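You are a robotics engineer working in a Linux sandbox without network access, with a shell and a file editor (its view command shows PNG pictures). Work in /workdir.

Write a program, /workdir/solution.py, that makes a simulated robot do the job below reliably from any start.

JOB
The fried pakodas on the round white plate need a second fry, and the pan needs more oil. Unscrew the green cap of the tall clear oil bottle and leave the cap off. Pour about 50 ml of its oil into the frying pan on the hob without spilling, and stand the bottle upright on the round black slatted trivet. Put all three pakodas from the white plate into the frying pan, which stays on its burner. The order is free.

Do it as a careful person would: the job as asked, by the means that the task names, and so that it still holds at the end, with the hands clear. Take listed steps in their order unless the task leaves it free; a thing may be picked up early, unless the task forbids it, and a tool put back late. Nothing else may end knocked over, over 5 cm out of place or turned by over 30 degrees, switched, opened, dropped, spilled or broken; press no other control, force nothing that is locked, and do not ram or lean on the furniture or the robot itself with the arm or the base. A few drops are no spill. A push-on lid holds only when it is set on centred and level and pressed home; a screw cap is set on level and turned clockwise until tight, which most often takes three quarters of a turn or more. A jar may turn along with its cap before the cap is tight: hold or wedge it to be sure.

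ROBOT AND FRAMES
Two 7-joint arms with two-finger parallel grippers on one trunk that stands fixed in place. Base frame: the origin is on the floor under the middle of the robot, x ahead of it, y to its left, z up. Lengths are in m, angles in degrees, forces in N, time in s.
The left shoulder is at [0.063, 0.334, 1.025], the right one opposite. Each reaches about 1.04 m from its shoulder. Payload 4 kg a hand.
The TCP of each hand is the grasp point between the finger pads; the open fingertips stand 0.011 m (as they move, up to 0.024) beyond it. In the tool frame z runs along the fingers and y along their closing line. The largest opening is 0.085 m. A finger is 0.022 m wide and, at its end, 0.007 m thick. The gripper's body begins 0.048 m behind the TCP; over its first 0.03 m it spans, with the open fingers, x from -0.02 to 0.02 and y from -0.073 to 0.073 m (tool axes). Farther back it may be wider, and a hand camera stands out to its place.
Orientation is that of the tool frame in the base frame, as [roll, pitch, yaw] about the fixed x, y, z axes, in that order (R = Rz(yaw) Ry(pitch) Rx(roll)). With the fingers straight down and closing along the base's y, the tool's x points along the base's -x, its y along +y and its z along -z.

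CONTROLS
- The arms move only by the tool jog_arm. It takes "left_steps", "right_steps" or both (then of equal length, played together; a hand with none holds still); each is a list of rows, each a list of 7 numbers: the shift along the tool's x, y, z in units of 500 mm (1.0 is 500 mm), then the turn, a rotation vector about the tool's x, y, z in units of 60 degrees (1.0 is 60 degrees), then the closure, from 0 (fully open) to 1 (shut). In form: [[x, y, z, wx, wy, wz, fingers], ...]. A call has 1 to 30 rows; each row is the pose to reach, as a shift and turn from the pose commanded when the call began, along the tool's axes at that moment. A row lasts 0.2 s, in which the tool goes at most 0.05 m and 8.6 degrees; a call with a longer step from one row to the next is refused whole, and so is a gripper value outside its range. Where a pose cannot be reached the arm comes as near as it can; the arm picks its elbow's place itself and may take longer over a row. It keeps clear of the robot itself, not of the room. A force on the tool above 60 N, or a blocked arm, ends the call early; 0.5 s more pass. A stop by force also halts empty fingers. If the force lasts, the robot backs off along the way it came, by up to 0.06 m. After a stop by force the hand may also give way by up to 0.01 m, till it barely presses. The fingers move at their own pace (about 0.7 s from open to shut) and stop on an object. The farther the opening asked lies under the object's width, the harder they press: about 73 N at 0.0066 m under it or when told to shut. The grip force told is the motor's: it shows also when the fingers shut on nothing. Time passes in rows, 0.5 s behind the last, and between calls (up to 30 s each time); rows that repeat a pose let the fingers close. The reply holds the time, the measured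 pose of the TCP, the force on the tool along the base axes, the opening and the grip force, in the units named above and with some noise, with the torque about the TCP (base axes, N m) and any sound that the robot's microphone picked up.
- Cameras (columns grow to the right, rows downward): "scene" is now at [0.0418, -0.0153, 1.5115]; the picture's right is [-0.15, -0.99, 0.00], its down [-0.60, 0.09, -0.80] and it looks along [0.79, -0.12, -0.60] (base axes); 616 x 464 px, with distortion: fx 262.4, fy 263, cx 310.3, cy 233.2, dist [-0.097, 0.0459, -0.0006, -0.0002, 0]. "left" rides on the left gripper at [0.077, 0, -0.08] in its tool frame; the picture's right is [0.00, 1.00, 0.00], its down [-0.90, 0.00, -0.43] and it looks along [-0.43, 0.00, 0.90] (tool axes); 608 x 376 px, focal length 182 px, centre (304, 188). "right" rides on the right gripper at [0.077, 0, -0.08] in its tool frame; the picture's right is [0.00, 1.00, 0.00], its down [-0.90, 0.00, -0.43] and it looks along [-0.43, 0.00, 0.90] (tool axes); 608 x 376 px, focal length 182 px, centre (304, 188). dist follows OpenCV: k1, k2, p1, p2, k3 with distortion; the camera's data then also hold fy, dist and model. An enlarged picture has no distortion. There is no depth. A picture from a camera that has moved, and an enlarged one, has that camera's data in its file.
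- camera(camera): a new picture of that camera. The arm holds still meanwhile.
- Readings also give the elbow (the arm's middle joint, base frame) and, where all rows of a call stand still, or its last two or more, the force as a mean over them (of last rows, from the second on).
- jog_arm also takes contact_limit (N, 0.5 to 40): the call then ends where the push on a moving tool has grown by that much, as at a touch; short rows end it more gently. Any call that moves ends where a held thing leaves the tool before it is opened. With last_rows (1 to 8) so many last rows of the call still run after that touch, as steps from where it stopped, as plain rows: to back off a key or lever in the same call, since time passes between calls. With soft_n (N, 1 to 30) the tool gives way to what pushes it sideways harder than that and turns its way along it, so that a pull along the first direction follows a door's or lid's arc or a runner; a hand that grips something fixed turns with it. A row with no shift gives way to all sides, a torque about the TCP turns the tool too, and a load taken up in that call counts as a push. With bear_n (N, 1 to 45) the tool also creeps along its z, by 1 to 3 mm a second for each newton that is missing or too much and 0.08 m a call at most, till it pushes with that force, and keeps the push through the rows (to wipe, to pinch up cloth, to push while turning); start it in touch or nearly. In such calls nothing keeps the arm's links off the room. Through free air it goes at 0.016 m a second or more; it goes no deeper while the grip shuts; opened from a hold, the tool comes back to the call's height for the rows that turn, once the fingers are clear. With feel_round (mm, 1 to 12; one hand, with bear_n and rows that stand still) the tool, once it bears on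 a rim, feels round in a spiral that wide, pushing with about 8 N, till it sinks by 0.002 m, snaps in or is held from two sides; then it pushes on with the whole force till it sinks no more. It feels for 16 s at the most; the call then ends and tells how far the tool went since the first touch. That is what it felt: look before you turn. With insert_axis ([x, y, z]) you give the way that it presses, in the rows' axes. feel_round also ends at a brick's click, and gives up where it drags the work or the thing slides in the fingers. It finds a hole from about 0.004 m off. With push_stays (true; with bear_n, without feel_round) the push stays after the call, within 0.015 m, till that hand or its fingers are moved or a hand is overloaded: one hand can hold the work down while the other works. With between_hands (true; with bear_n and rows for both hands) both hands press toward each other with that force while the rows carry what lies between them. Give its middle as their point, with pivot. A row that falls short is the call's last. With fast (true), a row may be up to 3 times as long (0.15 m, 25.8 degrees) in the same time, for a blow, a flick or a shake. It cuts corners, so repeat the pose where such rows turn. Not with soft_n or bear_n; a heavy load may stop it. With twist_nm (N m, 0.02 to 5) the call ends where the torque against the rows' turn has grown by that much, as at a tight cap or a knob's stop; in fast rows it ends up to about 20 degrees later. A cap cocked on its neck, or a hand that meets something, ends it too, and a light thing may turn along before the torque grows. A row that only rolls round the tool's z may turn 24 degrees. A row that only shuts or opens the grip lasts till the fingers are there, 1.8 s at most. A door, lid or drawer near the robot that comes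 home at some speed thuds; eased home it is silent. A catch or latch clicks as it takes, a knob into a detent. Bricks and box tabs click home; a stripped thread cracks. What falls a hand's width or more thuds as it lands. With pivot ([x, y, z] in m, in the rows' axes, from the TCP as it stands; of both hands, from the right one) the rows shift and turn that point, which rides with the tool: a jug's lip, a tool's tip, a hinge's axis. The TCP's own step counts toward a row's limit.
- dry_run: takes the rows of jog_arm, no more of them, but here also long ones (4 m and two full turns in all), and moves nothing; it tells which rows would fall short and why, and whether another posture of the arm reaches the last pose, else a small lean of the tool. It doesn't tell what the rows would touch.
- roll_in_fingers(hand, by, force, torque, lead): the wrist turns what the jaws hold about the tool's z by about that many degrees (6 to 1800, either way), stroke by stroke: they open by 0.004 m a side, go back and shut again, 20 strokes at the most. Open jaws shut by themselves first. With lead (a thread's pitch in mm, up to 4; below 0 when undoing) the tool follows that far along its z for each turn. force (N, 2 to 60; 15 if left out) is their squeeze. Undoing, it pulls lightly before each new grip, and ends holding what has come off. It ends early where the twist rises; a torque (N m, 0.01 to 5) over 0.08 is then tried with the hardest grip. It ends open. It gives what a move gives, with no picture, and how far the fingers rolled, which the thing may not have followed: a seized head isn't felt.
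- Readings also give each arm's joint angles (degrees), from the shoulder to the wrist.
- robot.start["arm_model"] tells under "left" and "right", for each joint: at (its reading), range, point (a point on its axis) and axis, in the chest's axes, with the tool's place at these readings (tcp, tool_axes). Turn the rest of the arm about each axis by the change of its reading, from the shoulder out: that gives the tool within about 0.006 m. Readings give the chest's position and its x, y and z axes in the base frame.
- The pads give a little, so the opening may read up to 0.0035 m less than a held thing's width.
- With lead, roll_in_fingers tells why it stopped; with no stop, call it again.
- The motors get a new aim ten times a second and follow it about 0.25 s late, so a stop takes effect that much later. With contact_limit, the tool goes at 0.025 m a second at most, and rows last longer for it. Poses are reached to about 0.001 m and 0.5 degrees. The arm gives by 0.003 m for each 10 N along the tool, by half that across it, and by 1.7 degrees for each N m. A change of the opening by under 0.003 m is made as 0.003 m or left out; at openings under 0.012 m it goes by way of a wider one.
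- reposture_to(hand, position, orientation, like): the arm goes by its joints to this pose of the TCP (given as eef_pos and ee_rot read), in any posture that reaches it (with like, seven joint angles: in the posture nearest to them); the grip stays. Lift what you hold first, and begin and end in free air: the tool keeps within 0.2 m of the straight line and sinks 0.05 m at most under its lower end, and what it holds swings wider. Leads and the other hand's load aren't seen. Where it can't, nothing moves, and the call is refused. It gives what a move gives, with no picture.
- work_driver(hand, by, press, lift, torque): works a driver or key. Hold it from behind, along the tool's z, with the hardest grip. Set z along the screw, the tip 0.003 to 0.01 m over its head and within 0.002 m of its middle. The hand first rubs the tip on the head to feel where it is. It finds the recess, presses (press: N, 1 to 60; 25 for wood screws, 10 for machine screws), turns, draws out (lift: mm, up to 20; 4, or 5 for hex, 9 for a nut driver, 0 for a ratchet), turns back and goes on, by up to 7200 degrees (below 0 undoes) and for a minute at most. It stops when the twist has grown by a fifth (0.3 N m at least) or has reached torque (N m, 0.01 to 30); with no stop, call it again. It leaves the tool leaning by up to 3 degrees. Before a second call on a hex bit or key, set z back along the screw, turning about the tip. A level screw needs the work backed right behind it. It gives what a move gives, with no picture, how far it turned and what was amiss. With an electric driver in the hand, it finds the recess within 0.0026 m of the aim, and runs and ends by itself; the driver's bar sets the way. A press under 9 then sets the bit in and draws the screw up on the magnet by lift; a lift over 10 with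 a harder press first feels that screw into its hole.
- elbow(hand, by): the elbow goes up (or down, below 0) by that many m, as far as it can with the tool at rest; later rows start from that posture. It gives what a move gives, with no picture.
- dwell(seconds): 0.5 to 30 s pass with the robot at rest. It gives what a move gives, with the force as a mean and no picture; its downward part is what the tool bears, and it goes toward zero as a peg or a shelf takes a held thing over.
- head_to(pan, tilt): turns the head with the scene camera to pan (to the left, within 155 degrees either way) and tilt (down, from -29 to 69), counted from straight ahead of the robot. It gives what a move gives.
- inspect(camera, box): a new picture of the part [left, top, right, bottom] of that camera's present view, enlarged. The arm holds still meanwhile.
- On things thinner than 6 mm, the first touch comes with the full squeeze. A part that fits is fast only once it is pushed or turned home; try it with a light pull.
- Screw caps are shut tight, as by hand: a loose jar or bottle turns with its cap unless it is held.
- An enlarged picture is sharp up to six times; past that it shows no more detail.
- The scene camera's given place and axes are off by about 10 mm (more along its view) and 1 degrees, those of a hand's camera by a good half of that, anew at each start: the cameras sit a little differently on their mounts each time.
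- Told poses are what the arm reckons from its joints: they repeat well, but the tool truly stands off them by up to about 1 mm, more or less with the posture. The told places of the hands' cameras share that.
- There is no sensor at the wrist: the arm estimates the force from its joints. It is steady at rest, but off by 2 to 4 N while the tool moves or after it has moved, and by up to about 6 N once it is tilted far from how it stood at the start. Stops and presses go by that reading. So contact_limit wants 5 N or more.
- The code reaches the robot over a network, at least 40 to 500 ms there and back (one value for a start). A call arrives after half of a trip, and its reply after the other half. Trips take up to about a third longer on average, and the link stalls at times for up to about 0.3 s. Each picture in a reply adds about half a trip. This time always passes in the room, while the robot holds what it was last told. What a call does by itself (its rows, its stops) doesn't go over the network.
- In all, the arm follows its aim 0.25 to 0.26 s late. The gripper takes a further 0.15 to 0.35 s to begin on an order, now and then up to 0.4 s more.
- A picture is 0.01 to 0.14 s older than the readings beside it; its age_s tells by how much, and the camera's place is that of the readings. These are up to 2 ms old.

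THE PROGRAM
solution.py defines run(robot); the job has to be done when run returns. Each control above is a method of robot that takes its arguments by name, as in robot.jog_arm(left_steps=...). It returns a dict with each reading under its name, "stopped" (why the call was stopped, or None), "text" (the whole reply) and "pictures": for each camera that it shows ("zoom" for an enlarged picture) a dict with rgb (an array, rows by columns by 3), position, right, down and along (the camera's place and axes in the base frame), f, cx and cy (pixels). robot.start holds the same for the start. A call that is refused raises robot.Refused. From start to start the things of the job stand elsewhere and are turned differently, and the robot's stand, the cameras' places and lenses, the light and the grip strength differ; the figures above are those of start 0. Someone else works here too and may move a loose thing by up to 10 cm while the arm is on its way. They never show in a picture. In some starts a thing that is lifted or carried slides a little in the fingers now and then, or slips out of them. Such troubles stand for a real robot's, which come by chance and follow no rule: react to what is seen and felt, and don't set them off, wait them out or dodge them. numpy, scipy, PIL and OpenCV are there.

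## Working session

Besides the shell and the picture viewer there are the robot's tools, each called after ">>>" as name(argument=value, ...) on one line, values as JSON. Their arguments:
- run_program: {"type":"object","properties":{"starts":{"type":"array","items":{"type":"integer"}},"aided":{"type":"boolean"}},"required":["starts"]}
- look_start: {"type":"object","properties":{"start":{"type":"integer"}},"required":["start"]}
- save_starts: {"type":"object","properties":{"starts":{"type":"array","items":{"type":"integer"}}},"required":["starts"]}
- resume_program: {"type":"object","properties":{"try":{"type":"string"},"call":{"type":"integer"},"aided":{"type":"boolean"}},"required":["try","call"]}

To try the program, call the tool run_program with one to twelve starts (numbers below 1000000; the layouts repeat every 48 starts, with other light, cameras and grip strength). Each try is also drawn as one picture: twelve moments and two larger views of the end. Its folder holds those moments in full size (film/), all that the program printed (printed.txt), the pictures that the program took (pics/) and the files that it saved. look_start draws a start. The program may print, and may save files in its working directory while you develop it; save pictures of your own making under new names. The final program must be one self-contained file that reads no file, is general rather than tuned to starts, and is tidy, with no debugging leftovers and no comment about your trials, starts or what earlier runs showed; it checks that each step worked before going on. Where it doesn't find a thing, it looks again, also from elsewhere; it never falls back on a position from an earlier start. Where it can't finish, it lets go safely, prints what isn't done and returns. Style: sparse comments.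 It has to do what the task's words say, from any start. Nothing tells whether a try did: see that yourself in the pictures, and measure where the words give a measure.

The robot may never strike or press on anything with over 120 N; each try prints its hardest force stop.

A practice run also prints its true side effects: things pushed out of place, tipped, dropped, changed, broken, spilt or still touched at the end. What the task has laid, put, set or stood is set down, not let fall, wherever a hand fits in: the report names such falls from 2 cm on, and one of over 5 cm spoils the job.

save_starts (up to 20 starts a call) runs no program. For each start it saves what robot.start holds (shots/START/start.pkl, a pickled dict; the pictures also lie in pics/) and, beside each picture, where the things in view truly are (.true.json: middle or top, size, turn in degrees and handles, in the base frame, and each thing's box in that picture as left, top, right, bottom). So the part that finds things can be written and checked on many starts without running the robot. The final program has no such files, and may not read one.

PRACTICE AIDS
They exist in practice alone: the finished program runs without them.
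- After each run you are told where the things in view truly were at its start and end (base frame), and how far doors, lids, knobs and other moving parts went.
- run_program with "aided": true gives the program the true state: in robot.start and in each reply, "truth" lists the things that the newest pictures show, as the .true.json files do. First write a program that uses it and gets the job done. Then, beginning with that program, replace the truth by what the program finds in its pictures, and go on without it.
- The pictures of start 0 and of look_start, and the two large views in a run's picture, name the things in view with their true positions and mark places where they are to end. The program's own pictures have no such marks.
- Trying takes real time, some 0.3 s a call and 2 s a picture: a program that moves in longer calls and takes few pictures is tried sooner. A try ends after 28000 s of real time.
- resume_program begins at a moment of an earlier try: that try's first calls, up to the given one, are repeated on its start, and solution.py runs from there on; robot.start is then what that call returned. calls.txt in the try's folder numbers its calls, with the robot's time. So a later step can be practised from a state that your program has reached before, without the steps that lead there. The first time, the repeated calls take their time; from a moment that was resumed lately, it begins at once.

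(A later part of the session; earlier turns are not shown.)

```bash
cd /workdir/dev; cat b_see.py
```

```text
# ---------------------------------------------------------------- pictures

def project(pic, points):
    d = np.asarray(points, float) - pic['position']
    z = np.maximum(d @ pic['along'], 1e-3)
    x, y = d @ pic['right'] / z, d @ pic['down'] / z
    if pic.get('dist') is not None:
        k1, k2, p1, p2, k3 = pic['dist']
        r = x * x + y * y
        s = 1 + r * (k1 + r * (k2 + r * k3))
        x, y = x * s + 2 * p1 * x * y + p2 * (r + 2 * x * x), y * s + p1 * (r + 2 * y * y) + 2 * p2 * x * y
    return np.stack([pic['cx'] + pic['f'] * x, pic['cy'] + pic.get('fy', pic['f']) * y], -1)


def rays(pic, pixels):
    xy = (np.asarray(pixels, float) - [pic['cx'], pic['cy']]) / [pic['f'], pic.get('fy', pic['f'])]
    if pic.get('dist') is not None:
        xy = cv2.undistortPoints(xy.reshape(-1, 1, 2), np.eye(3), np.array(pic['dist'], float)).reshape(xy.shape)
    return unit(xy[..., :1] * pic['right'] + xy[..., 1:] * pic['down'] + pic['along'])


def on_level(pic, pixels, z):
    d = rays(pic, pixels)
    return pic['position'] + d * (z - pic['position'][2]) / d[..., 2:]


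def sample(pic, points):
    """The colours at a grid of points in the room, and which of the points lie in the picture."""
    uv = (project(pic, points) - 0.5).astype(np.float32)
    h, w = pic['rgb'].shape[:2]
    seen = (unit(points - pic['position']) @ pic['along'] > 0.35) & (uv >= 0).all(-1) & (uv <= [w - 1, h - 1]).all(-1)
    uv[~seen] = 0
    rgb = cv2.remap(pic['rgb'].astype(np.float32), uv[..., 0], uv[..., 1], cv2.INTER_LINEAR)
    return rgb * seen[..., None], seen


def clear_of_hand(pic, points):
    """False where a hand camera's own open fingers can hide these points."""
    d = points - pic['position']
    z = np.maximum(d @ pic['along'], 1e-3)
    return d @ pic['down'] / z < np.where(np.abs(d @ pic['right'] / z) < 0.2, 0.5, 0.08)


class Plan:
    """A picture redrawn as seen from straight above, true to scale at height z."""

    def __init__(self, pic, z, area, cell=0.002):
        x, y = np.meshgrid(np.arange(area[0], area[1], cell), np.arange(area[2], area[3], cell), indexing='ij')
        self.points = np.stack([x, y, np.full_like(x, z)], -1)
        self.cell = cell
        self.rgb, self.seen = sample(pic, self.points)
        self.grey = self.rgb.mean(-1)

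    def offsets(self, radius):
        n = int(radius / self.cell) + 1
        g = np.arange(-n, n + 1) * self.cell
        return np.meshgrid(g, g, indexing='ij')

    def ring(self, inner, outer):
        r = np.hypot(*self.offsets(outer))
        return np.clip((outer - r) / self.cell + 0.5, 0, 1) * np.clip((r - inner) / self.cell + 0.5, 0, 1)

    def mean_over(self, image, inner, outer):
        k = self.ring(inner, outer)
        return correlate(image, k / k.sum())

    def peak(self, score, least):
        i, j = np.unravel_index(np.argmax(score), score.shape)
        if not score[i, j] >= least:
            return None
        near = np.s_[max(i - 2, 0):i + 3, max(j - 2, 0):j + 3]
        weight = np.clip(score[near] - 0.85 * score[i, j], 0, None)[..., None]
        return (self.points[near] * weight).sum((0, 1)) / weight.sum()


def correlate(image, kernel):
    return cv2.filter2D(image.astype(np.float32), -1, kernel.astype(np.float32), borderType=cv2.BORDER_CONSTANT)


def morph(mask, operation, size):
    return cv2.morphologyEx(mask.astype(np.uint8), operation, cv2.getStructuringElement(cv2.MORPH_ELLIPSE, (size, size)))


def blobs(mask):
    """The convex outline and the pixel count of each patch that is wholly in the picture."""
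    count, labels, stats, _ = cv2.connectedComponentsWithStats(mask.astype(np.uint8))
    h, w = mask.shape
    for k in range(1, count):
        x, y, dx, dy, filled = stats[k]
        if filled >= 6 and x > 0 and y > 0 and x + dx < w and y + dy < h:
            rows, cols = np.nonzero(labels[y:y + dy, x:x + dx] == k)
            corners = [np.c_[cols + x + i, rows + y + j] for i in (0.15, 0.85) for j in (0.15, 0.85)]
            yield cv2.convexHull(np.vstack(corners).astype(np.float32))[:, 0], filled


def middle(outline):
    m = cv2.moments(cv2.convexHull(outline.astype(np.float32)))
    return np.array([m['m10'], m['m01']]) / m['m00'], m['m00']


def yellowness(rgb):
    return (np.minimum(rgb[..., 0], rgb[..., 1]) - rgb[..., 2]) / (rgb.max(-1) + 30)


def greenness(rgb):
    r, g, b = np.moveaxis(rgb, -1, 0)
    return (g - np.maximum(r, 0.2 * r + 0.8 * b)) / (g + 20)


# ---------------------------------------------------------------- hand camera mounts

def camera_axes(pic):
    return np.column_stack([pic['right'], pic['down'], pic['along']])


def remounted(pic, error):
    """The picture with its camera shifted (m) and turned (rad) by error, in the camera's own axes."""
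    u, _, v = np.linalg.svd(camera_axes(pic))
    right, down, along = (u @ v @ Rot.from_rotvec(error[3:]).as_matrix()).T
    return dict(pic, position=pic['position'] + u @ v @ error[:3], right=right, down=down, along=along)


def shared_points(a, b):
    """The pixels of the same spots on the worktop in two pictures of a hand camera."""
    plans = [Plan(p, COUNTER + 0.01, around((a['position'] + b['position']) / 2, 0.5)) for p in (a, b)]
    mask = np.logical_and.reduce([plan.seen & clear_of_hand(p, plan.points) for plan, p in zip(plans, (a, b))])
    images = []
    for plan in plans:
        g = cv2.GaussianBlur(np.log(plan.grey + 20), (0, 0), 1)
        images.append(np.clip(128 + 120 * (g - cv2.GaussianBlur(g, (0, 0), 10)), 0, 255).astype(np.uint8))
    first = cv2.goodFeaturesToTrack(images[0], 150, 0.01, 8, mask=morph(mask, cv2.MORPH_ERODE, 17), blockSize=7)
    if first is None:
        return np.zeros((0, 2)), np.zeros((0, 2))
    second, ok, _ = cv2.calcOpticalFlowPyrLK(*images, first, None, winSize=(15, 15), maxLevel=3)
    back, ok_back, _ = cv2.calcOpticalFlowPyrLK(*images[::-1], second, None, winSize=(15, 15), maxLevel=3)
    good = (ok & ok_back).ravel().astype(bool) & (np.linalg.norm(back - first, axis=-1).ravel() < 0.3)
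    origin, cell = plans[0].points[0, 0], plans[0].cell
    return [project(p, origin + np.c_[q[good, 0, ::-1], np.zeros(good.sum())] * cell) for p, q in ((a, first), (b, second))]


def mount_error(pics):
    """How a hand camera truly sits: such that its rays to the same spots meet."""
    pairs = [(i, j, *shared_points(pics[i], pics[j])) for i in range(len(pics)) for j in range(i)]
    likely = np.r_[[0.004] * 3, [0.007] * 3]

    def misses(x):
        fixed = [remounted(p, x * likely) for p in pics]
        out = [0.3 * x]
        for i, j, u, v in pairs:
            across = np.cross(fixed[j]['position'] - fixed[i]['position'], rays(fixed[i], u))
            out.append(np.sum(unit(across) * rays(fixed[j], v), -1) / 0.002)
        return np.concatenate(out)

    x = np.zeros(6)
    for loss in ('soft_l1', 'cauchy'):
        x = least_squares(misses, x, loss=loss, bounds=(-4, 4)).x
    return x * likely


# ---------------------------------------------------------------- finding things

def find_trivet(pic, area=WORKTOP, least=0.55):
    plan = Plan(pic, TRIVET_TOP, area)
    g = np.log(plan.grey + 15)
    g = np.clip(g - cv2.GaussianBlur(g, (0, 0), 8), -0.5, 0.5)
    radius = TRIVET_RADIUS - 0.002
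    disc = plan.ring(-1, radius)
    x, y = plan.offsets(radius)
    best = np.zeros_like(g)
    for a in np.radians(np.arange(0, 180, 4)):
        k = np.where(np.hypot(x, y) > radius - 0.007, 1, np.cos(2 * np.pi * (x * np.cos(a) + y * np.sin(a)) / SLAT_PITCH))
        k = disc * (k - (k * disc).sum() / disc.sum())
        best = np.maximum(best, correlate(g, k / np.sqrt((k * k).sum() * disc.sum())))
    return plan.peak(best / np.sqrt(np.maximum(plan.mean_over(g * g, -1, radius), 1e-3)), least)


def find_pan(pic, area=HOB):
    plan = Plan(pic, PAN_RIM, area)
    g = np.log(plan.grey + 15)
    ridge = np.clip((g - cv2.morphologyEx(g, cv2.MORPH_OPEN, np.ones((9, 9), np.uint8))) / 0.4, 0, 1)
    rim = plan.mean_over(ridge, PAN_RADIUS - 0.002, PAN_RADIUS + 0.002) - plan.mean_over(ridge, 0.07, PAN_RADIUS - 0.01)
    return plan.peak(rim, 0.4)


def find_plate(pic, area=WORKTOP):
    plan = Plan(pic, PLATE_RIM, area)
    white = np.clip((plan.rgb.min(-1) - 90) / 60, 0, 1)
    inside = plan.mean_over(white, PLATE_RADIUS - 0.015, PLATE_RADIUS)
    return plan.peak(inside - plan.mean_over(white, PLATE_RADIUS, PLATE_RADIUS + 0.015), 0.6)


def find_green(pic, top, bottom, area):
    """Where a green cylinder as wide as the cap stands that reaches from bottom to top: its top's middle."""
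    circle = np.array([heading(a) for a in range(0, 360, 10)]) * CAP_RADIUS
    half = (top - bottom) / 2
    shape = np.vstack([circle, circle * 0.96 - 2 * half * UP])
    green = greenness(cv2.GaussianBlur(pic['rgb'].astype(np.float32), (0, 0), 0.8)) > 0.1
    best, found = 0.5, None
    for outline, _ in blobs(morph(green, cv2.MORPH_CLOSE, 5)):
        centre, size = middle(outline)
        p = on_level(pic, centre, top - half)
        if (p - pic['position']) @ pic['along'] < 0.05 or not (area[0] < p[0] < area[1] and area[2] < p[1] < area[3]):
            continue
        guess = p + half * UP
        for _ in range(3):
            expected, expected_size = middle(project(pic, guess + shape))
            guess = guess + p - on_level(pic, expected, p[2])
        if abs(np.log(size / expected_size)) < best:
            best, found = abs(np.log(size / expected_size)), guess
    return found


def find_cap(pic, area=WORKTOP):
    return find_green(pic, COUNTER + CAP_TOP, COUNTER + CAP_TOP - 0.025, area)


def label_fit(pic, rim_of, spans, arc=(0, 360)):
    """The best fit of the top edge of the bottle's label, which rim_of(x) gives as its middle and axes.

    Each part of x is sought within its span (reach, step, cost of a step). Returns x and how well it fits, up to 1.
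    """
    section = np.c_[BOTTLE_HALF * bottle_section(np.linspace(*arc, 90, endpoint=False)), np.zeros(90)]
    reach, step, cost = np.array(spans, float).T
    rgb = cv2.GaussianBlur(pic['rgb'].astype(np.float32), (0, 0), 1)
    yellow = np.minimum(rgb[..., 0], rgb[..., 1]) - rgb[..., 2]

    def contrast(x, gap):
        middle, axes = rim_of(x)
        uv = project(pic, middle + (section + [[-gap * UP], [gap * UP]]) @ axes.T).astype(np.float32) - 0.5
        below, above = cv2.remap(yellow, uv[..., 0], uv[..., 1], cv2.INTER_LINEAR)
        return np.tanh((below - above) / 30).mean() - np.abs(x / step) @ cost

    grid = sorted(product(*(np.arange(-r, r + s / 2, s) for r, s in zip(reach, step))), key=lambda x: -contrast(x, 0.002))
    fits = [minimize(lambda u: -contrast(u * step, 0.001), x / step, method='Nelder-Mead',
                     options={'initial_simplex': x / step + np.vstack([0 * step, 0.6 * np.eye(len(x))]), 'xatol': 0.02})
            for x in grid[:6]]
    best = min(fits, key=lambda fit: fit.fun)
    return best.x * step, -best.fun


def find_facing(pic, foot):
    """Which way the sides of the standing bottle face (degrees), or None."""
    ahead = unit(at_height(foot - pic['position'], 0))

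    def rim_of(x):
        return foot + (LABEL_TOP + x[1]) * UP + x[2] * np.cross(UP, ahead) + x[3] * ahead, turn(UP, x[0])

    x, seen = label_fit(pic, rim_of, [(45, 7.5, 0), (0.008, 0.002, 0), (0.005, 0.0025, 0), (0.006, 0.003, 0)])
    log(' label', x * [1, 1000, 1000, 1000], round(seen, 2))  #DEV
    return x[0] if seen > 0.45 else None


def find_seat(pic, pos, R, first=None):
    """How the bottle sits in the hand whose camera took the picture (as in held_bottle), or None.

    Once the first seat is known, the bottle is taken to slip only along the pads.
    """
    def seat(x):
        return x if first is None else first + np.insert(x, 1, 0)

    def rim_of(x):
        foot, axes = held_bottle(pos, R, seat(x))
        return foot + LABEL_TOP * axes[:, 0], np.roll(axes, -1, axis=1)

    if first is None:
        spans = [(0.012, 0.002, 0), (0.006, 0.003, 0), (0.009, 0.003, 0), (2, 2, 0)]
    else:
        spans = [(0.03, 0.002, 0.001), (0.009, 0.003, 0.02), (24, 3, 0.02)]
    # In a tipped bottle the oil bends the view of the label's lower half.
    x, seen = label_fit(pic, rim_of, spans, (95, 280) if R[2, 0] < 0.7 else (0, 360))
    log(' seat', (seat(x) - (0 if first is None else first)) * [1000, 1000, 1000, 1], round(seen, 2))  #DEV
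    return seat(x) if seen > 0.3 else None


def find_oil_level(pic, foot, axes):
    """The height of the oil in the tipped bottle, from where its bright surface meets the far wall, or None."""
    along, step = np.arange(0.142, 0.188, 0.0005), 0.00005
    wall = BOTTLE_INNER * bottle_section(np.arange(15, 150, 5))
    levels = foot[2] + along.mean() * axes[2, 0] + np.arange(0.012, -0.034, -step)
    height = levels[:, None] - foot[2] - along * axes[2, 0]
    y, z = (np.interp(height, wall @ axes[2, 1:], part) for part in wall.T)
    rgb, seen = sample(pic, foot + np.stack([along + 0 * y, y, z], -1) @ axes.T)
    red = np.log(rgb[..., 0] + 20)
    sharp, lasting = (np.r_[-np.ones(n), 0, np.ones(n)][:, None] / n for n in (14, 50))
    rise = np.minimum(correlate(red, sharp), correlate(red, lasting)) * (correlate(seen, np.abs(lasting)) > 1.99)
    rise = rise.mean(1) * (levels < pic['position'][2] + 0.001)
    if rise.max() < 0.1:
        return None
    top = np.argmax(rise > 0.6 * rise.max())
    edge = np.s_[top:top + 40]
    log('   rise %.2f dep %.1f' % (rise.max(), 1000 * (pic['position'][2] - levels[top])))  #DEV
    return np.average(levels[edge], weights=np.clip(rise[edge] - 0.6 * rise[edge].max(), 0, None))


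def breadth(outline, yaw):
    return np.ptp(outline @ heading(yaw)[:2])


def find_pakodas(pic, z, area):
    """The middle and outline of each golden lump of a pakoda's size, taken to lie at height z."""
    plan = Plan(pic, z, area, 0.001)
    gold = (yellowness(cv2.GaussianBlur(plan.rgb, (0, 0), 1.2)) > 0.09) & (plan.grey > 70)
    gold = morph(morph(gold, cv2.MORPH_CLOSE, 7), cv2.MORPH_OPEN, 13)
    nearest_core = cv2.distanceTransformWithLabels(1 - morph(gold, cv2.MORPH_ERODE, 25), cv2.DIST_L2, 3)[1]
    found = []
    for outline, filled in blobs(gold & (morph(nearest_core, cv2.MORPH_GRADIENT, 3) == 0)):
        outline = outline[:, ::-1] - 0.5
        widths = [breadth(outline, yaw) for yaw in range(0, 180, 15)]
        if 20 < min(widths) and max(widths) < 60 and filled > 0.55 * min(widths) * max(widths):
            origin = plan.points[0, 0]
            found.append((origin + np.r_[middle(outline)[0], 0] * plan.cell, origin[:2] + outline * plan.cell))
    return found


def bare_worktop(pics, bottle, trivet):
    """Points on the worktop, and how far the bare surface reaches round each."""
    plans = [Plan(p, COUNTER, WORKTOP, 0.005) for p in pics]
    points = plans[0].points
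    beside = (apart(points, bottle) > 0.06) & (apart(points, bottle) < 0.15)
    dark, seen = [], []
    for pic, plan in zip(pics, plans):
        seen.append(plan.seen & clear_of_hand(pic, points))
        grey = cv2.medianBlur(plan.grey, 3)
        dark.append(seen[-1] & (grey < 1.6 * np.percentile(grey[seen[-1] & beside], 30) + 12)
                    if (seen[-1] & beside).sum() > 100 else seen[-1] & False)
    share = np.sum(dark, (0, 2)) / np.maximum(np.sum(seen, (0, 2)), 1)
    front_edge = np.argmax(share[2:] - share[:-2]) + 1
    bare = (np.any(dark, 0) | (apart(points, bottle) < 0.06)) & (apart(points, trivet) > TRIVET_RADIUS)
    bare[:front_edge + 1] = False
    log('front edge', points[front_edge, 0, 0])  #DEV
    labels = cv2.connectedComponents(morph(bare, cv2.MORPH_OPEN, 7))[1]
    bare = labels == np.argmax(np.bincount(labels.ravel(), labels.ravel() > 0))
    room = cv2.distanceTransform(np.pad(bare, 1).astype(np.uint8), cv2.DIST_L2, 5)[1:-1, 1:-1] * plans[0].cell
    return points[::2, ::2].reshape(-1, 3), room[::2, ::2].ravel()
```

```bash
cd /workdir/dev; cat c_arm.py
```

```text
# ---------------------------------------------------------------- the robot

class Link:
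    def __init__(self, robot):
        self.robot = robot
        self.now = robot.start
        self.truth = {}  #DEV
        self.note_truth(robot.start)  #DEV

    def note_truth(self, reply):  #DEV
        for name in {t['name'] for t in reply.get('truth') or []}:  #DEV
            self.truth[name] = [t for t in reply['truth'] if t['name'] == name and 'centre' in t] or self.truth.get(name)  #DEV

    def call(self, name, **args):
        reply = getattr(self.robot, name)(**args)
        if 'left_eef_pos' in reply:
            self.now = reply
        self.count = getattr(self, 'count', 0) + 1  #DEV
        self.note_truth(reply)  #DEV
        odd = {k: v for k, v in reply.items() if not k.startswith(('left_', 'right_', 'chest', 'head', 'left joints', 'right joints', 'stopped', 'taken', 'enlarged')) and k not in ('t', 'text', 'pictures', 'truth') and 'times' not in k}  #DEV
        if odd or reply.get('stopped'): log('   !', name, str(reply.get('stopped'))[:150], odd)  #DEV
        return reply

    def picture(self, camera):
        return self.call('camera', camera=camera)['pictures'][camera]


class Arm:
    def __init__(self, link, hand):
        start = link.robot.start
        self.link, self.hand = link, hand
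        self.chain = Chain(start['arm_model'][hand], np.array(start['chest position']), start['chest axes'])
        self.asked = OPEN
        self.mount = np.zeros(6)

    def reading(self, name):
        return self.link.now[f'{self.hand}_{name}']

    @property
    def pos(self):
        return np.array(self.reading('eef_pos'))

    @property
    def axes(self):
        return Rot.from_euler('xyz', self.reading('ee_rot'), degrees=True).as_matrix()

    @property
    def width(self):
        return self.reading('grip_width')

    @property
    def squeeze(self):
        return self.reading('gripper_force')

    def yaw_to(self, p):
        return bearing(p - self.chain.shoulder)

    def reaches(self, pos, R):
        return self.chain.posture(pos, R) is not None

    def go(self, pos, R):
        """Through free air to this pose, with the elbow up."""
        like = self.chain.posture(pos, R)
        if like is None:
            raise Unfinished(f'the {self.hand} hand cannot reach {np.round(pos, 2)}')
        yaw = bearing(R[:, 0]) if abs(R[2, 0]) < 0.9999 else bearing(R[:, 1]) - 90
        rest = turn(UP, -yaw) @ R
        angles = np.degrees([np.arctan2(-rest[1, 2], rest[1, 1]), np.arctan2(-rest[2, 0], rest[0, 0])]).tolist() + [float(yaw)]
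        try:
            self.link.call('reposture_to', hand=self.hand, position=pos.tolist(), orientation=angles, like=like.tolist())
        except self.link.robot.Refused as why:
            log('   ! refused', why, pos, like)  #DEV
            self.move(pos, R)
        if np.linalg.norm(self.pos - pos) > 0.02:
            raise Unfinished(f'the {self.hand} hand did not get to {np.round(pos, 2)}')

    def play(self, poses, **options):
        """Run through the poses, one a row. False if the call was stopped."""
        for i in range(0, len(poses), 30):
            p0, R0 = self.pos, self.axes
            rows = [(R0.T @ (p - p0) / 0.5).tolist() + (Rot.from_matrix(R0.T @ R).as_rotvec(degrees=True) / 60).tolist()
                    + [float(1 - self.asked / OPEN)] for p, R in poses[i:i + 30]]
            if self.link.call('jog_arm', **{self.hand + '_steps': rows}, **options)['stopped']:
                return False
        return True

    def move(self, pos=None, R=None, step=0.03, angle=6.0, **options):
        """In a straight line, by at most step metres and angle degrees a row."""
        p0, R0 = self.pos, self.axes
        shift = np.zeros(3) if pos is None else pos - p0
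        swing = np.zeros(3) if R is None else Rot.from_matrix(R0.T @ R).as_rotvec()
        n = int(np.ceil(max(np.linalg.norm(shift) / step, np.degrees(np.linalg.norm(swing)) / angle, 1)))
        shares = np.arange(1, n + 1) / n
        if n > 2 and 'contact_limit' not in options:
            shares = np.cumsum([0.35, 0.65] + [1] * (n - 2) + [0.65, 0.35]) / n
        return self.play([(p0 + s * shift, R0 @ Rot.from_rotvec(s * swing).as_matrix()) for s in shares], **options)

    def settle(self, pos, R):
        for _ in range(2):
            if np.linalg.norm(self.pos - pos) > 0.0008 or Rot.from_matrix(self.axes.T @ R).magnitude() > 0.008:
                self.move(pos, R, step=0.01, angle=3)

    def feel_to(self, pos, R=None, step=0.005, limit=7):
        """Slowly toward pos. False if something is in the way."""
        return self.move(pos, R, step=step, contact_limit=limit) or np.linalg.norm(self.pos - pos) < 0.002

    def set_down(self, z):
        """Lower what is held till it stands, which is expected with the TCP at z. False if it meets nothing."""
        for _ in range(3):
            before = self.pos[2]
            if self.move(at_height(self.pos, z - 0.012), step=0.002, contact_limit=7):
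                return False
            if self.pos[2] < z + 0.002 or before - self.pos[2] < 0.002:
                break
        return True

    def grip(self, width):
        self.asked = min(width, OPEN)
        self.link.call('jog_arm', **{self.hand + '_steps': [[0.0] * 6 + [float(1 - self.asked / OPEN)]] * 4})

    def unwind(self):
        """Roll the wrist back to the middle of its range."""
        sense = np.sign(self.chain.axis[6] @ self.chain.axes[:, 2])
        self.move(self.pos, self.axes @ turn(UP, -sense * np.clip(self.reading('joint angles')[6], -170, 170)), angle=8.4)

    def look(self):
        return remounted(self.link.picture(self.hand), self.mount)

    def zoom(self, pic, point, half):
        """A new, enlarged picture of what lies within half metres of this point in pic."""
        h, w = pic['rgb'].shape[:2]
        dy = float(np.clip(half * pic['f'] / max((point - pic['position']) @ pic['along'], 0.05), h / 12, h / 2))
        dx = dy * w / h
        u, v = np.clip(project(pic, point), [dx, dy], [w - dx, h - dy])
        reply = self.link.call('inspect', camera=self.hand, box=[int(u - dx), int(v - dy), int(u + dx), int(v + dy)])
        return remounted(reply['pictures']['zoom'], self.mount)

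    def calibrate(self, place, toward):
        """Look down from this place with the hand turned several ways; returns the pictures."""
        yaw = self.yaw_to(place)
        side = np.sign(self.chain.at[6]) * -np.sign(self.chain.axis[6, 2])
        poses = [(place, tool_axes(yaw, 90, side * roll)) for roll in (135, 70, 0, -70)]
        poses.append((place + 0.13 * heading(toward), tool_axes(toward, 58)))
        pics = []
        for pos, R in poses:
            self.go(pos, R)
            pics.append(self.link.picture(self.hand))
        self.mount = mount_error(pics)
        log(self.hand, 'mount', self.mount * 1000)  #DEV
        return [remounted(p, self.mount) for p in pics]
```

```bash
cd /workdir/dev; cat d_job.py; echo ------; cat e9.py
```

```text
# ---------------------------------------------------------------- the job

PAN_SLOTS = ((0.018, -0.03), (0.018, 0.03), (-0.035, 0.0))
CAP_GRIP = COUNTER + CAP_TOP - CAP_HEIGHT + fingertip(2 * CAP_RADIUS)
BODY_GRIP, BODY_DEPTH = 0.1, 0.002
LIP = np.array([BOTTLE_HEIGHT - BODY_GRIP, MOUTH_RADIUS, -BODY_DEPTH])
LEFT_POST, RIGHT_POST = np.array([0.45, 0.25, 1.16]), np.array([0.42, -0.42, 1.235])
SIDE_POST = np.array([0.5, 0.0, 1.08])
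POUR_YAW = -10
CAMERA_OFFSET = 0.077
GRIP_STEP = 0.0034
TOUCH, PINCH, BODY_SQUEEZE = 0.9, 2.5, 34.0
DATA = []
OIL_WANTED, OIL_WEIGHT = 50.0, 0.92 * 9.81e-3


class Job:
    def __init__(self, robot):
        self.link = Link(robot)
        self.left, self.right = Arm(self.link, 'left'), Arm(self.link, 'right')
        self.pan = self.plate = self.trivet = self.cap = None
        self.in_pan = []

    def check(self, tag, name, p, offset=(0, 0)):  #DEV
        ts = self.link.truth.get(name)  #DEV
        if p is None or not ts: return log(tag, p)  #DEV
        t = min(ts, key=lambda t: apart(t['centre'], p))  #DEV
        log(tag, p, 'err mm', ((p - t['centre'])[:2] - offset) * 1000, 'true', t['centre'], t.get('yaw'), t.get('tilt'))  #DEV

    def search(self, what, find, pics):
        """Find a thing in these pictures, else with the head turned several ways."""
        for pic in pics:
            found = find(pic)
            if found is not None:
                return found
        for pan, tilt in ((-5, 42), (-35, 48), (25, 48), (-5, 62)):
            self.link.call('head_to', pan=pan, tilt=tilt)
            found = find(self.link.picture('scene'))
            if found is not None:
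                return found
        raise Unfinished(f'the {what} is not to be seen')

    def survey(self):
        self.link.call('head_to', pan=-5, tilt=42)
        self.right_views = self.right.calibrate(RIGHT_POST, 25)
        self.right.go(RIGHT_POST, tool_axes(self.right.yaw_to(RIGHT_POST), 90))
        left_views = self.left.calibrate(LEFT_POST, -35)
        self.pan = self.search('pan', find_pan, left_views[::-1] + self.right_views[::-1])
        self.plate = self.search('white plate', find_plate, left_views)
        self.trivet = self.search('trivet', find_trivet, left_views[::-1] + self.right_views)
        self.check('pan', 'frying pan', self.pan, (0.034, 0.076)); self.check('plate', 'side plate', self.plate); self.check('trivet', 'trivet', self.trivet)  #DEV

    # -- pakodas

    def move_pakodas(self):
        for _ in range(9):
            lumps = self.pakodas_on_plate()
            if not lumps and len(self.in_pan) < 3:
                lumps = self.stray_pakodas()
            if not lumps:
                break
            if self.pick_pakoda(lumps):
                self.place_pakoda()
        if lumps or len(self.in_pan) < 3:
            raise Unfinished(f'{len(self.in_pan)} of the 3 pakodas are seen in the pan')

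    def pakodas_on_plate(self):
        arm = self.left
        arm.move(at_height(self.plate, 1.05), tool_axes(arm.yaw_to(self.plate), 90), step=0.045, angle=8)
        pic = arm.look()
        self.plate = self.search('white plate', find_plate, [pic])
        lumps = [p for p, _ in find_pakodas(pic, PLATE_FLOOR + PAKODA_HALF, around(self.plate, 0.13))]
        log('lumps', len(lumps))  #DEV
        return [p for p in lumps if apart(p, self.plate) < PLATE_RADIUS]

    def stray_pakodas(self):
        """Pakodas that lie beside the way from the plate to the pan."""
        arm = self.left
        way = self.plate + np.linspace(0, 1, 20)[:, None] * (self.pan - self.plate)
        for p, pitch in ((way[0], 90), (way[8], 70)):
            arm.move(at_height(p, 1.1), tool_axes(bearing(self.pan - self.plate), pitch))
            found = [p for p, _ in find_pakodas(arm.look(), COUNTER + PAKODA_HALF, around(way[8], 0.4))
                     if apart(way, p).min() < 0.22 and apart(p, self.pan) > PAN_RADIUS + 0.02]
            log('strays', found)  #DEV
            if found:
                return found
        self.count_in_pan(arm)
        return []

    def sight_pakoda(self, lump, within):
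        found = [f for f in find_pakodas(self.left.look(), lump[2], around(lump, 0.07)) if apart(f[0], lump) < within]
        self.check(' sight', 'pakoda', found[0][0] if found else None)  #DEV
        return min(found, key=lambda f: apart(f[0], lump), default=None)

    def closing_yaw(self, lump, outlines, others):
        """The turn of the hand that shuts across the narrow side with the fingers clear of the other pakodas."""
        def cost(yaw):
            fingers = [lump + s * 0.028 * heading(yaw + 90) for s in (-1, 1)]
            crowding = sum(max(0, 0.033 - apart(f, o)) for f in fingers for o in others)
            return np.mean([breadth(o, yaw + a) for o in outlines for a in (80, 90, 100)]) + crowding

        return min(self.left.yaw_to(lump) + np.arange(-88, 89, 4), key=cost)

    def pick_pakoda(self, lumps):
        arm = self.left
        lump, *others = sorted(lumps, key=lambda p: apart(p, self.pan))
        # Seen from straight above with the hand turned both ways, the camera's own offset cancels.
        sights = []
        for roll in (88, -88):
            R = tool_axes(arm.yaw_to(lump), 90, roll)
            arm.move(lump + 0.08 * UP - CAMERA_OFFSET * R[:, 0], R, angle=8.4)
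            sights.append(self.sight_pakoda(lump, 0.025))
        if None in sights or apart(sights[0][0], sights[1][0]) > 0.02:
            return False
        (first, second), outlines = zip(*sights)
        lump = (first + second) / 2
        yaw = self.closing_yaw(lump, outlines, others)
        width = np.mean([breadth(o, yaw + 90) for o in outlines])
        self.check(' lump yaw %.0f width %.4f' % (yaw, width), 'pakoda', lump)  #DEV
        if self.reach_round(lump, tool_axes(yaw, 90), width) and self.pinch(width):
            self.held_at = arm.axes.T @ (lump - arm.pos) * [1, 0, 1]
            if arm.move(arm.pos + 0.012 * UP, step=0.005) and arm.squeeze > PINCH / 3:
                return True
            log(' lost', arm.width, arm.squeeze)  #DEV
        arm.grip(arm.width + 0.006)
        arm.move(at_height(arm.pos, lump[2] + 0.07))
        arm.grip(OPEN)
        return False

    def reach_round(self, lump, R, width):
        """Lower the fingers on both sides of the pakoda, right down to what it lies on."""
        arm = self.left
        floor = lump[2] - PAKODA_HALF
        arm.asked = width + 0.02
        arm.move(lump + 0.042 * UP, R, angle=8.4)
        sight = self.sight_pakoda(lump, 0.012)
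        if sight is None:
            return False
        arm.feel_to(at_height(lump, floor + 0.008 + fingertip(arm.asked)), R, step=0.003, limit=6)
        if self.sight_pakoda(sight[0], 0.007) is None:
            return False
        arm.asked = width + 0.008
        arm.feel_to(at_height(lump, floor - 0.003 + fingertip(arm.asked)), R, step=0.0012, limit=5)
        log(' touch %.4f' % (arm.pos[2] - fingertip(arm.width)), [apart(arm.pos + s * (arm.width / 2 + 0.004) * R[:, 1], self.plate) for s in (-1, 1)], arm.reading('wrist_force'), (arm.pos - lump) * 1000)  #DEV
        arm.move(at_height(lump, arm.pos[2] + 0.002), R)
        return arm.pos[2] - fingertip(arm.width) < lump[2]

    def pinch(self, width):
        """Find the pakoda's width by the lightest touch, and only then squeeze."""
        arm = self.left
        asked, touches = width + 0.001, 0
        while asked > 0.02:
            arm.grip(max(arm.width, arm.asked) + 0.004)
            arm.grip(asked)
            log('  grip %.4f' % asked, arm.width, arm.squeeze)  #DEV
            touches = touches + 1 if arm.squeeze >= TOUCH else 0
            if touches == 2:
                arm.grip(asked - GRIP_STEP)
                log('  firm %.4f' % arm.asked, arm.width, arm.squeeze)  #DEV
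                for _ in range(4):  #DEV
                    if arm.squeeze < 2: break  #DEV
                    arm.grip(asked + 0.006); arm.grip(asked - GRIP_STEP); log('  firm %.4f' % arm.asked, arm.width, arm.squeeze)  #DEV
                return arm.squeeze >= PINCH
            if not touches:
                asked -= 0.0007
        return False

    def pan_poses(self):
        """The hand's pose for setting a pakoda on the next free place in the pan."""
        arm = self.left
        yaw = arm.yaw_to(self.pan)
        slots = [at_height(self.pan, PAN_FLOOR + 0.019) + a * heading(yaw) + b * heading(yaw + 90) for a, b in PAN_SLOTS]
        slot = max(slots, key=lambda s: min([0.04] + [apart(s, p) for p in self.in_pan]))
        for pitch in range(75, 29, -3):
            R = tool_axes(yaw, pitch)
            pos = slot - R @ self.held_at
            if arm.reaches(pos, R) and arm.reaches(pos + 0.06 * UP, R):
                return pos, R
        raise Unfinished('the pan is out of reach')

    def place_pakoda(self):
        arm = self.left
        pos, R = self.pan_poses()
        back = -unit(at_height(R[:, 2], 0))
        held = (arm.move(at_height(arm.pos, PAN_RIM + 0.03), step=0.015)
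                and arm.move(pos + 0.06 * UP + 0.04 * back, R, step=0.025, angle=5) and arm.squeeze > 0.7)
        log(' over pan', held, arm.width, arm.squeeze, arm.reading('joint angles'))  #DEV
        if held:
            pan = find_pan(arm.look(), around(self.pan, 0.25))
            self.check(' pan', 'frying pan', pan, (0.034, 0.076))  #DEV
            if pan is not None and apart(pan, self.pan) > 0.008:
                self.pan = pan
                pos, R = self.pan_poses()
            arm.move(pos + 0.035 * UP, R, step=0.015)
            arm.feel_to(pos, R, limit=6)
            arm.look(); log(' release', arm.pos - pos, arm.squeeze, [t['foot_top_z'] for t in self.link.truth.get('pakoda') or []])  #DEV
            arm.grip(arm.width + 0.01)
        arm.move(arm.pos + 0.05 * UP, step=0.015)
        arm.asked = OPEN
        arm.move(pos + 0.11 * UP + 0.09 * back, R)
        self.count_in_pan(arm)

    def count_in_pan(self, arm):
        pic = arm.zoom(arm.look(), self.pan, 0.12)
        pan = find_pan(pic, around(self.pan, 0.15))
        self.pan = self.pan if pan is None else pan
        self.in_pan = [p for p, _ in find_pakodas(pic, PAN_FLOOR + 0.016, around(self.pan, 0.11)) if apart(p, self.pan) < 0.085]
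        log('in pan', [(p - self.pan)[:2] * 1000 for p in self.in_pan], [(t['foot_top_z'], t['tilt']) for t in self.link.truth.get('pakoda') or []])  #DEV

    # -- getting hold of the bottle

    def cap_axes(self, cap):
        """The steepest way for the right hand to come at the cap."""
        grasp = at_height(cap, CAP_GRIP)
        for pitch in range(90, 44, -5):
            R = tool_axes(self.right.yaw_to(cap), pitch)
            if self.right.reaches(grasp, R) and self.right.reaches(grasp + 0.05 * UP, R):
                return R
        raise Unfinished('the bottle is out of reach')

    def side_yaw(self, foot):
        """The direction from which the left hand best takes a bottle that stands here, or None."""
        for yaw in (-70, -60, -80, -90, -50, -100, -110, -120):
            R = tool_axes(yaw, 0)
            grasp = foot + BODY_GRIP * UP
            back = grasp - 0.12 * R[:, 2] + 0.07 * UP
            if self.left.reaches(grasp, R) and self.left.reaches(back, R) and (back - 0.31 * R[:, 2])[0] > 0.22:
                return yaw
        return None

    def fit_to_open(self, p):
        reach = apart(p, self.right.chain.shoulder)
        return 0.26 < reach < 0.48 and self.side_yaw(at_height(p, COUNTER)) is not None

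    def sight_cap(self):
        arm = self.right
        pic = arm.look()
        cap = find_cap(pic)
        return None if cap is None else find_cap(arm.zoom(pic, cap - 0.012 * UP, 0.04), around(cap, 0.03))

    def grip_cap(self):
        """Shut the right hand on the cap of the standing bottle."""
        arm = self.right
        for _ in range(5):
            R = self.cap_axes(self.cap)
            over = at_height(self.cap, CAP_GRIP + 0.05)
            arm.move(at_height(arm.pos, max(arm.pos[2], over[2])))
            arm.move(over, R)
            sights = []
            for roll in (88, -88):
                arm.move(over, R @ turn(UP, roll), angle=8.4)
                sights.append(self.sight_cap())
                self.check(' cap', 'lid', sights[-1])  #DEV
            arm.move(over, R, angle=8.4)
            last = self.sight_cap()
            self.check(' cap', 'lid', last)  #DEV
            if last is None:
                arm.move(RIGHT_POST, tool_axes(arm.yaw_to(RIGHT_POST), 90))
                self.cap = self.search('green cap', find_cap, [arm.look()])
                continue
            if any(s is None or apart(s, last) > 0.012 for s in sights) or apart(last, self.cap) > 0.025:
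                self.cap = last
                continue
            self.cap = np.mean(sights, 0)
            grasp = at_height(self.cap, CAP_GRIP) - 0.012 * at_height(R[:, 2], 0)
            arm.move(grasp + 0.035 * UP, R)
            if arm.feel_to(grasp, R):
                last = self.sight_cap()
                self.check(' cap down', 'lid', last)  #DEV
                if last is not None and apart(last, self.cap) < 0.006:
                    arm.settle(grasp, R)
                    arm.grip(0)
                    log(' cap grip', arm.width, arm.squeeze, R[2, 2])  #DEV
                    if abs(arm.width - 2 * CAP_RADIUS) < 0.005:
                        return
                    arm.grip(OPEN)
        raise Unfinished('the right hand got no hold of the cap')

    def bring_bottle_near(self):
        """Leave the right hand upright on the cap, with the bottle where both hands can work on it."""
        arm = self.right
        self.cap = self.search('green cap', find_cap, [arm.look()] + self.right_views)
        self.check('cap', 'lid', self.cap)  #DEV
        for _ in range(4):
            self.grip_cap()
            if arm.axes[2, 2] < -0.999 and self.fit_to_open(self.cap):
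                return
            self.trivet = self.search('trivet', find_trivet, [arm.look()])
            points, room = bare_worktop(self.right_views + [arm.look()], self.cap, self.trivet)
            points = points[(room > 0.055) & (apart(points, arm.chain.shoulder) < 0.455)]
            spot = next((p for p in points[np.argsort(apart(points, self.cap))][:150] if self.fit_to_open(p)), None)
            if spot is None:
                raise Unfinished('there is no free place to open the bottle')
            shift = at_height(spot - self.cap, 0)
            log('carry', self.cap, 'to', spot)  #DEV
            clear = apart(self.cap + np.linspace(0, 1, 20)[:, None] * shift, self.trivet).min() > TRIVET_RADIUS + 0.05
            start = arm.pos
            lift = (0.012 if clear else 0.035) * UP
            if arm.move(start + lift, step=0.005) and arm.move(start + lift + shift, step=0.012):
                arm.set_down(start[2])
            self.cap = self.cap + at_height(arm.pos - start, 0)
            log(' set', arm.pos - start)  #DEV
            arm.grip(OPEN)
            arm.move(arm.pos + 0.05 * UP, step=0.015)
        raise Unfinished('the bottle could not be brought within reach of both hands')

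    def grip_body(self):
        """Turn the bottle by its cap till a flat side faces the left hand, and shut that hand on it."""
        left, right = self.left, self.right
        foot = at_height(right.pos, COUNTER)
        yaw = self.side_yaw(foot)
        R = tool_axes(yaw, 0)
        grasp = foot + BODY_GRIP * UP + BODY_DEPTH * R[:, 2]
        left.go(SIDE_POST, tool_axes(-80, 0))
        left.move(grasp - 0.12 * R[:, 2] + 0.07 * UP, R)
        for _ in range(5):
            facing = find_facing(left.zoom(left.look(), foot + 0.09 * UP, 0.075), foot)
            log('facing', facing, self.link.truth.get('sunflower oil bottle'), foot)  #DEV
            skew = 20 if facing is None else wrap(yaw - facing, 90)
            if abs(skew) < 2.5:
                break
            right.move(right.pos, turn(UP, skew) @ right.axes, angle=4)
        else:
            raise Unfinished('the bottle could not be turned square to the left hand')
        left.move(grasp - 0.06 * R[:, 2], R, step=0.02)
        left.settle(grasp - 0.06 * R[:, 2], R)
        if not left.feel_to(grasp, R):
            raise Unfinished('the left hand does not fit round the bottle')
        for asked in (0.076, 0.075, 0.074, 0.073):
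            left.grip(OPEN)
            left.grip(asked)
            log('body', asked, left.width, left.squeeze)  #DEV
            if left.squeeze > BODY_SQUEEZE:
                break
        self.in_hand('gripped')  #DEV

    def in_hand(self, tag):  #DEV
        arm = self.left; pic = arm.look(); t = (self.link.truth.get('sunflower oil bottle') or [None])[0]  #DEV
        DATA.append(dict(tag='hand', when=tag, pic=pic, pos=arm.pos, R=arm.axes, truth=t))  #DEV
        log('in hand', tag, arm.width, arm.squeeze, t and (arm.axes.T @ (t['centre'] - arm.pos) * 1000, t['tilt'], t['yaw']))  #DEV

    # -- the cap

    def take_cap_off(self):
        arm = self.right
        start = arm.pos
        for _ in range(3):
            reply = self.link.call('roll_in_fingers', hand='right', by=-720, force=40, torque=2.0, lead=-3)
            log('roll', arm.pos - start, arm.width, arm.squeeze, self.left.width, self.left.squeeze, arm.reading('joint angles'))  #DEV
            if 'come off' in reply['text']:
                break
        arm.asked = 0
        if not arm.feel_to(start + 0.04 * UP, limit=12) or abs(arm.width - 2 * CAP_RADIUS) > 0.005:
            raise Unfinished('the cap did not come off')
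        self.in_hand('opened')  #DEV
        self.cap_place = at_height(start, COUNTER + fingertip(2 * CAP_RADIUS))
        arm.unwind()
        aside = arm.pos + 0.19 * heading(-100)
        arm.move(aside, tool_axes(arm.yaw_to(aside), 70))

    def put_cap_down(self):
        """On the place where the bottle stood."""
        arm, down = self.right, self.cap_place
        R = tool_axes(arm.yaw_to(down), 90)
        arm.move(down + 0.2 * UP, R)
        arm.move(down + 0.015 * UP, R)
        if np.linalg.norm(arm.pos - down) > 0.025 or not arm.set_down(down[2]):
            raise Unfinished('the cap could not be put down')
        arm.look(); log('cap down', arm.pos - down, arm.width, self.link.truth.get('lid'))  #DEV
        arm.grip(0.06)
        arm.move(down + 0.2 * UP, R)
        arm.asked = OPEN
        arm.move(RIGHT_POST, tool_axes(35, 60))

    # -- pouring

    def pour_pose(self, tilt):
        """The left hand's pose with the bottle's lip over the pan, as low as is safe at this tilt."""
        R = tool_axes(POUR_YAW, 0, tilt)
        along = np.linspace(0, BOTTLE_HEIGHT, 28)
        side = np.c_[along - BODY_GRIP, np.interp(along, [0.19, 0.245], [BOTTLE_HALF, CAP_RADIUS]), 0 * along]
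        hand = [[x, y, z] for x in (-0.015, 0.015) for y, z in ((0.05, 0.01), (0.075, -0.04))]
        rim = (np.vstack([side, hand]) - LIP) @ R.T
        target = self.pan + 0.012 * heading(POUR_YAW + 90)
        floor = np.interp(apart(target + rim, self.pan), [PAN_RADIUS + 0.02, PAN_RADIUS + 0.06], [PAN_RIM, GRATE])
        return at_height(target, (floor - rim[:, 2]).max() + np.interp(tilt, [0, 60], [0.055, 0.025])) - R @ LIP, R

    def tilt_to(self, start, end, rate=4.0):
        n = int(np.ceil(abs(end - start) / rate))
        return self.left.play([self.pour_pose(a) for a in np.linspace(start, end, n + 1)[1:]])

    def carry_to_pan(self):
        arm = self.left
        pos, R = self.pour_pose(0)
        arm.move(arm.pos + 0.02 * UP, step=0.006)
        arm.move(at_height(arm.pos, pos[2]), step=0.015)
        arm.move(pos, R, step=0.02, angle=3)
        self.in_hand('at pan')  #DEV

    def weigh(self):
        """The time and the upward force on the resting left hand, in ml of oil."""
        reply = self.link.call('dwell', seconds=0.8)
        return reply['t'] - 0.9, reply['left_mean force'][2] / OIL_WEIGHT

    def pour(self):
        arm = self.left
        def shot(tag):
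            n = self.link.call('inspect', camera='left', box=[205, 90, 448, 240])
            DATA.append(dict(tag=tag, t=self.link.now['t'], pic=n['pictures']['zoom'], pos=arm.pos, R=arm.axes, mount=arm.mount, truth=self.link.truth.get('sunflower oil bottle'), width=arm.width, tilt=tilt))
        def weigh():
            s = self.weigh()
            DATA.append(dict(tag='w', t=s[0], ml=s[1], R=arm.axes, moment=arm.reading('moment')))
            return s
        def step(tilt):
            t0 = self.link.now['t']
            arm.play([self.pour_pose(tilt)])
            DATA.append(dict(tag='step', t0=t0, t=self.link.now['t'], tilt=tilt))
        tilt = 72
        self.tilt_to(0, tilt)
        shot('dry'); self.in_hand('tilted')
        tilts = [tilt]
        total = 0
        while tilt < 94.5:
            tilt += 4.0 if tilt < 79 else 1.5
            tilts.append(tilt)
            step(tilt)
            shot('dry')
            samples = [weigh(), weigh()]
            rate = lambda: (samples[-1][1] - samples[max(-3, -len(samples))][1]) / (samples[-1][0] - samples[max(-3, -len(samples))][0])
            got = lambda: samples[-1][1] - samples[0][1]
            while rate() > (1.0 if len(samples) < 3 else 2.2) and total + got() + 3.4 * rate() < OIL_WANTED:
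                shot('wet')
                samples.append(weigh())
            wet = len(samples) > 2 and got() > 3 or total > 0
            if wet:
                total += got() + 1.2 * max(0, (samples[1][1] - samples[0][1]) / (samples[1][0] - samples[0][0]))
            shot('dry')
            log('tilt %.1f %.2f total %.1f' % (tilt, np.degrees(np.arccos(arm.axes[2, 0])), total), np.round(np.array(samples) - samples[0], 1).tolist())
            if total + 2.2 * rate() >= OIL_WANTED - 4:
                break
        back = tilts[-5]
        self.tilt_to(tilt, back - 4, 6); tilt = back; step(tilt); shot('after')
        self.right.zoom(self.right.look(), self.pan + 0.06 * UP, 0.16); shot('after'); self.in_hand('poured')
        self.tilt_to(back, 0, 6)
        self.in_hand('upright')

    # -- the trivet

    def stand_bottle(self):
        arm, eye = self.left, self.right
        self.trivet = self.search('trivet', find_trivet, [eye.look()])
        self.check('trivet', 'trivet', self.trivet)  #DEV
        yaw = self.side_yaw(self.trivet)
        if yaw is None:
            raise Unfinished('the trivet is out of reach')
        R = tool_axes(yaw, 0)
        down = self.trivet + BODY_GRIP * UP + BODY_DEPTH * R[:, 2]
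        arm.move(at_height(down, arm.pos[2]), R, step=0.02, angle=3)
        arm.move(down + 0.03 * UP, R, step=0.015)
        arm.settle(down + 0.03 * UP, R)
        self.in_hand('hover')  #DEV
        self.check('hover trivet', 'trivet', find_trivet(eye.zoom(eye.look(), self.trivet, 0.17), around(self.trivet, 0.22)))  #DEV
        if not arm.set_down(down[2]):
            raise Unfinished('the bottle found no footing on the trivet')
        log('stood', arm.pos - down); self.in_hand('stood')  #DEV
        arm.grip(OPEN)
        arm.move(arm.pos - 0.07 * R[:, 2], step=0.006)
        arm.move(down - 0.15 * R[:, 2] + 0.04 * UP, R)
        DATA.append(dict(tag='end', pic=arm.look(), eye=eye.look(), trivet=self.trivet, truth=self.link.truth.get('sunflower oil bottle'))); log('end', self.link.truth.get('sunflower oil bottle'), self.trivet)  #DEV
------


def run(robot):
    import traceback, pickle
    job = Job(robot); _JOB.append(job)
    job.survey()
    try:
        job.move_pakodas()
    except Exception:
        log(traceback.format_exc())
    try:
        job.left.go(LEFT_POST, tool_axes(-12, 90))
        job.bring_bottle_near()
        job.grip_body()
        job.take_cap_off()
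        job.carry_to_pan()
        job.put_cap_down()
        job.pour()
        job.stand_bottle()
    except Exception:
        log(traceback.format_exc())
        if not hasattr(robot, 'S'): print('FAILED')
        else: raise
    if not hasattr(robot, 'S'): pickle.dump(DATA, open('pour.pkl', 'wb'))
```

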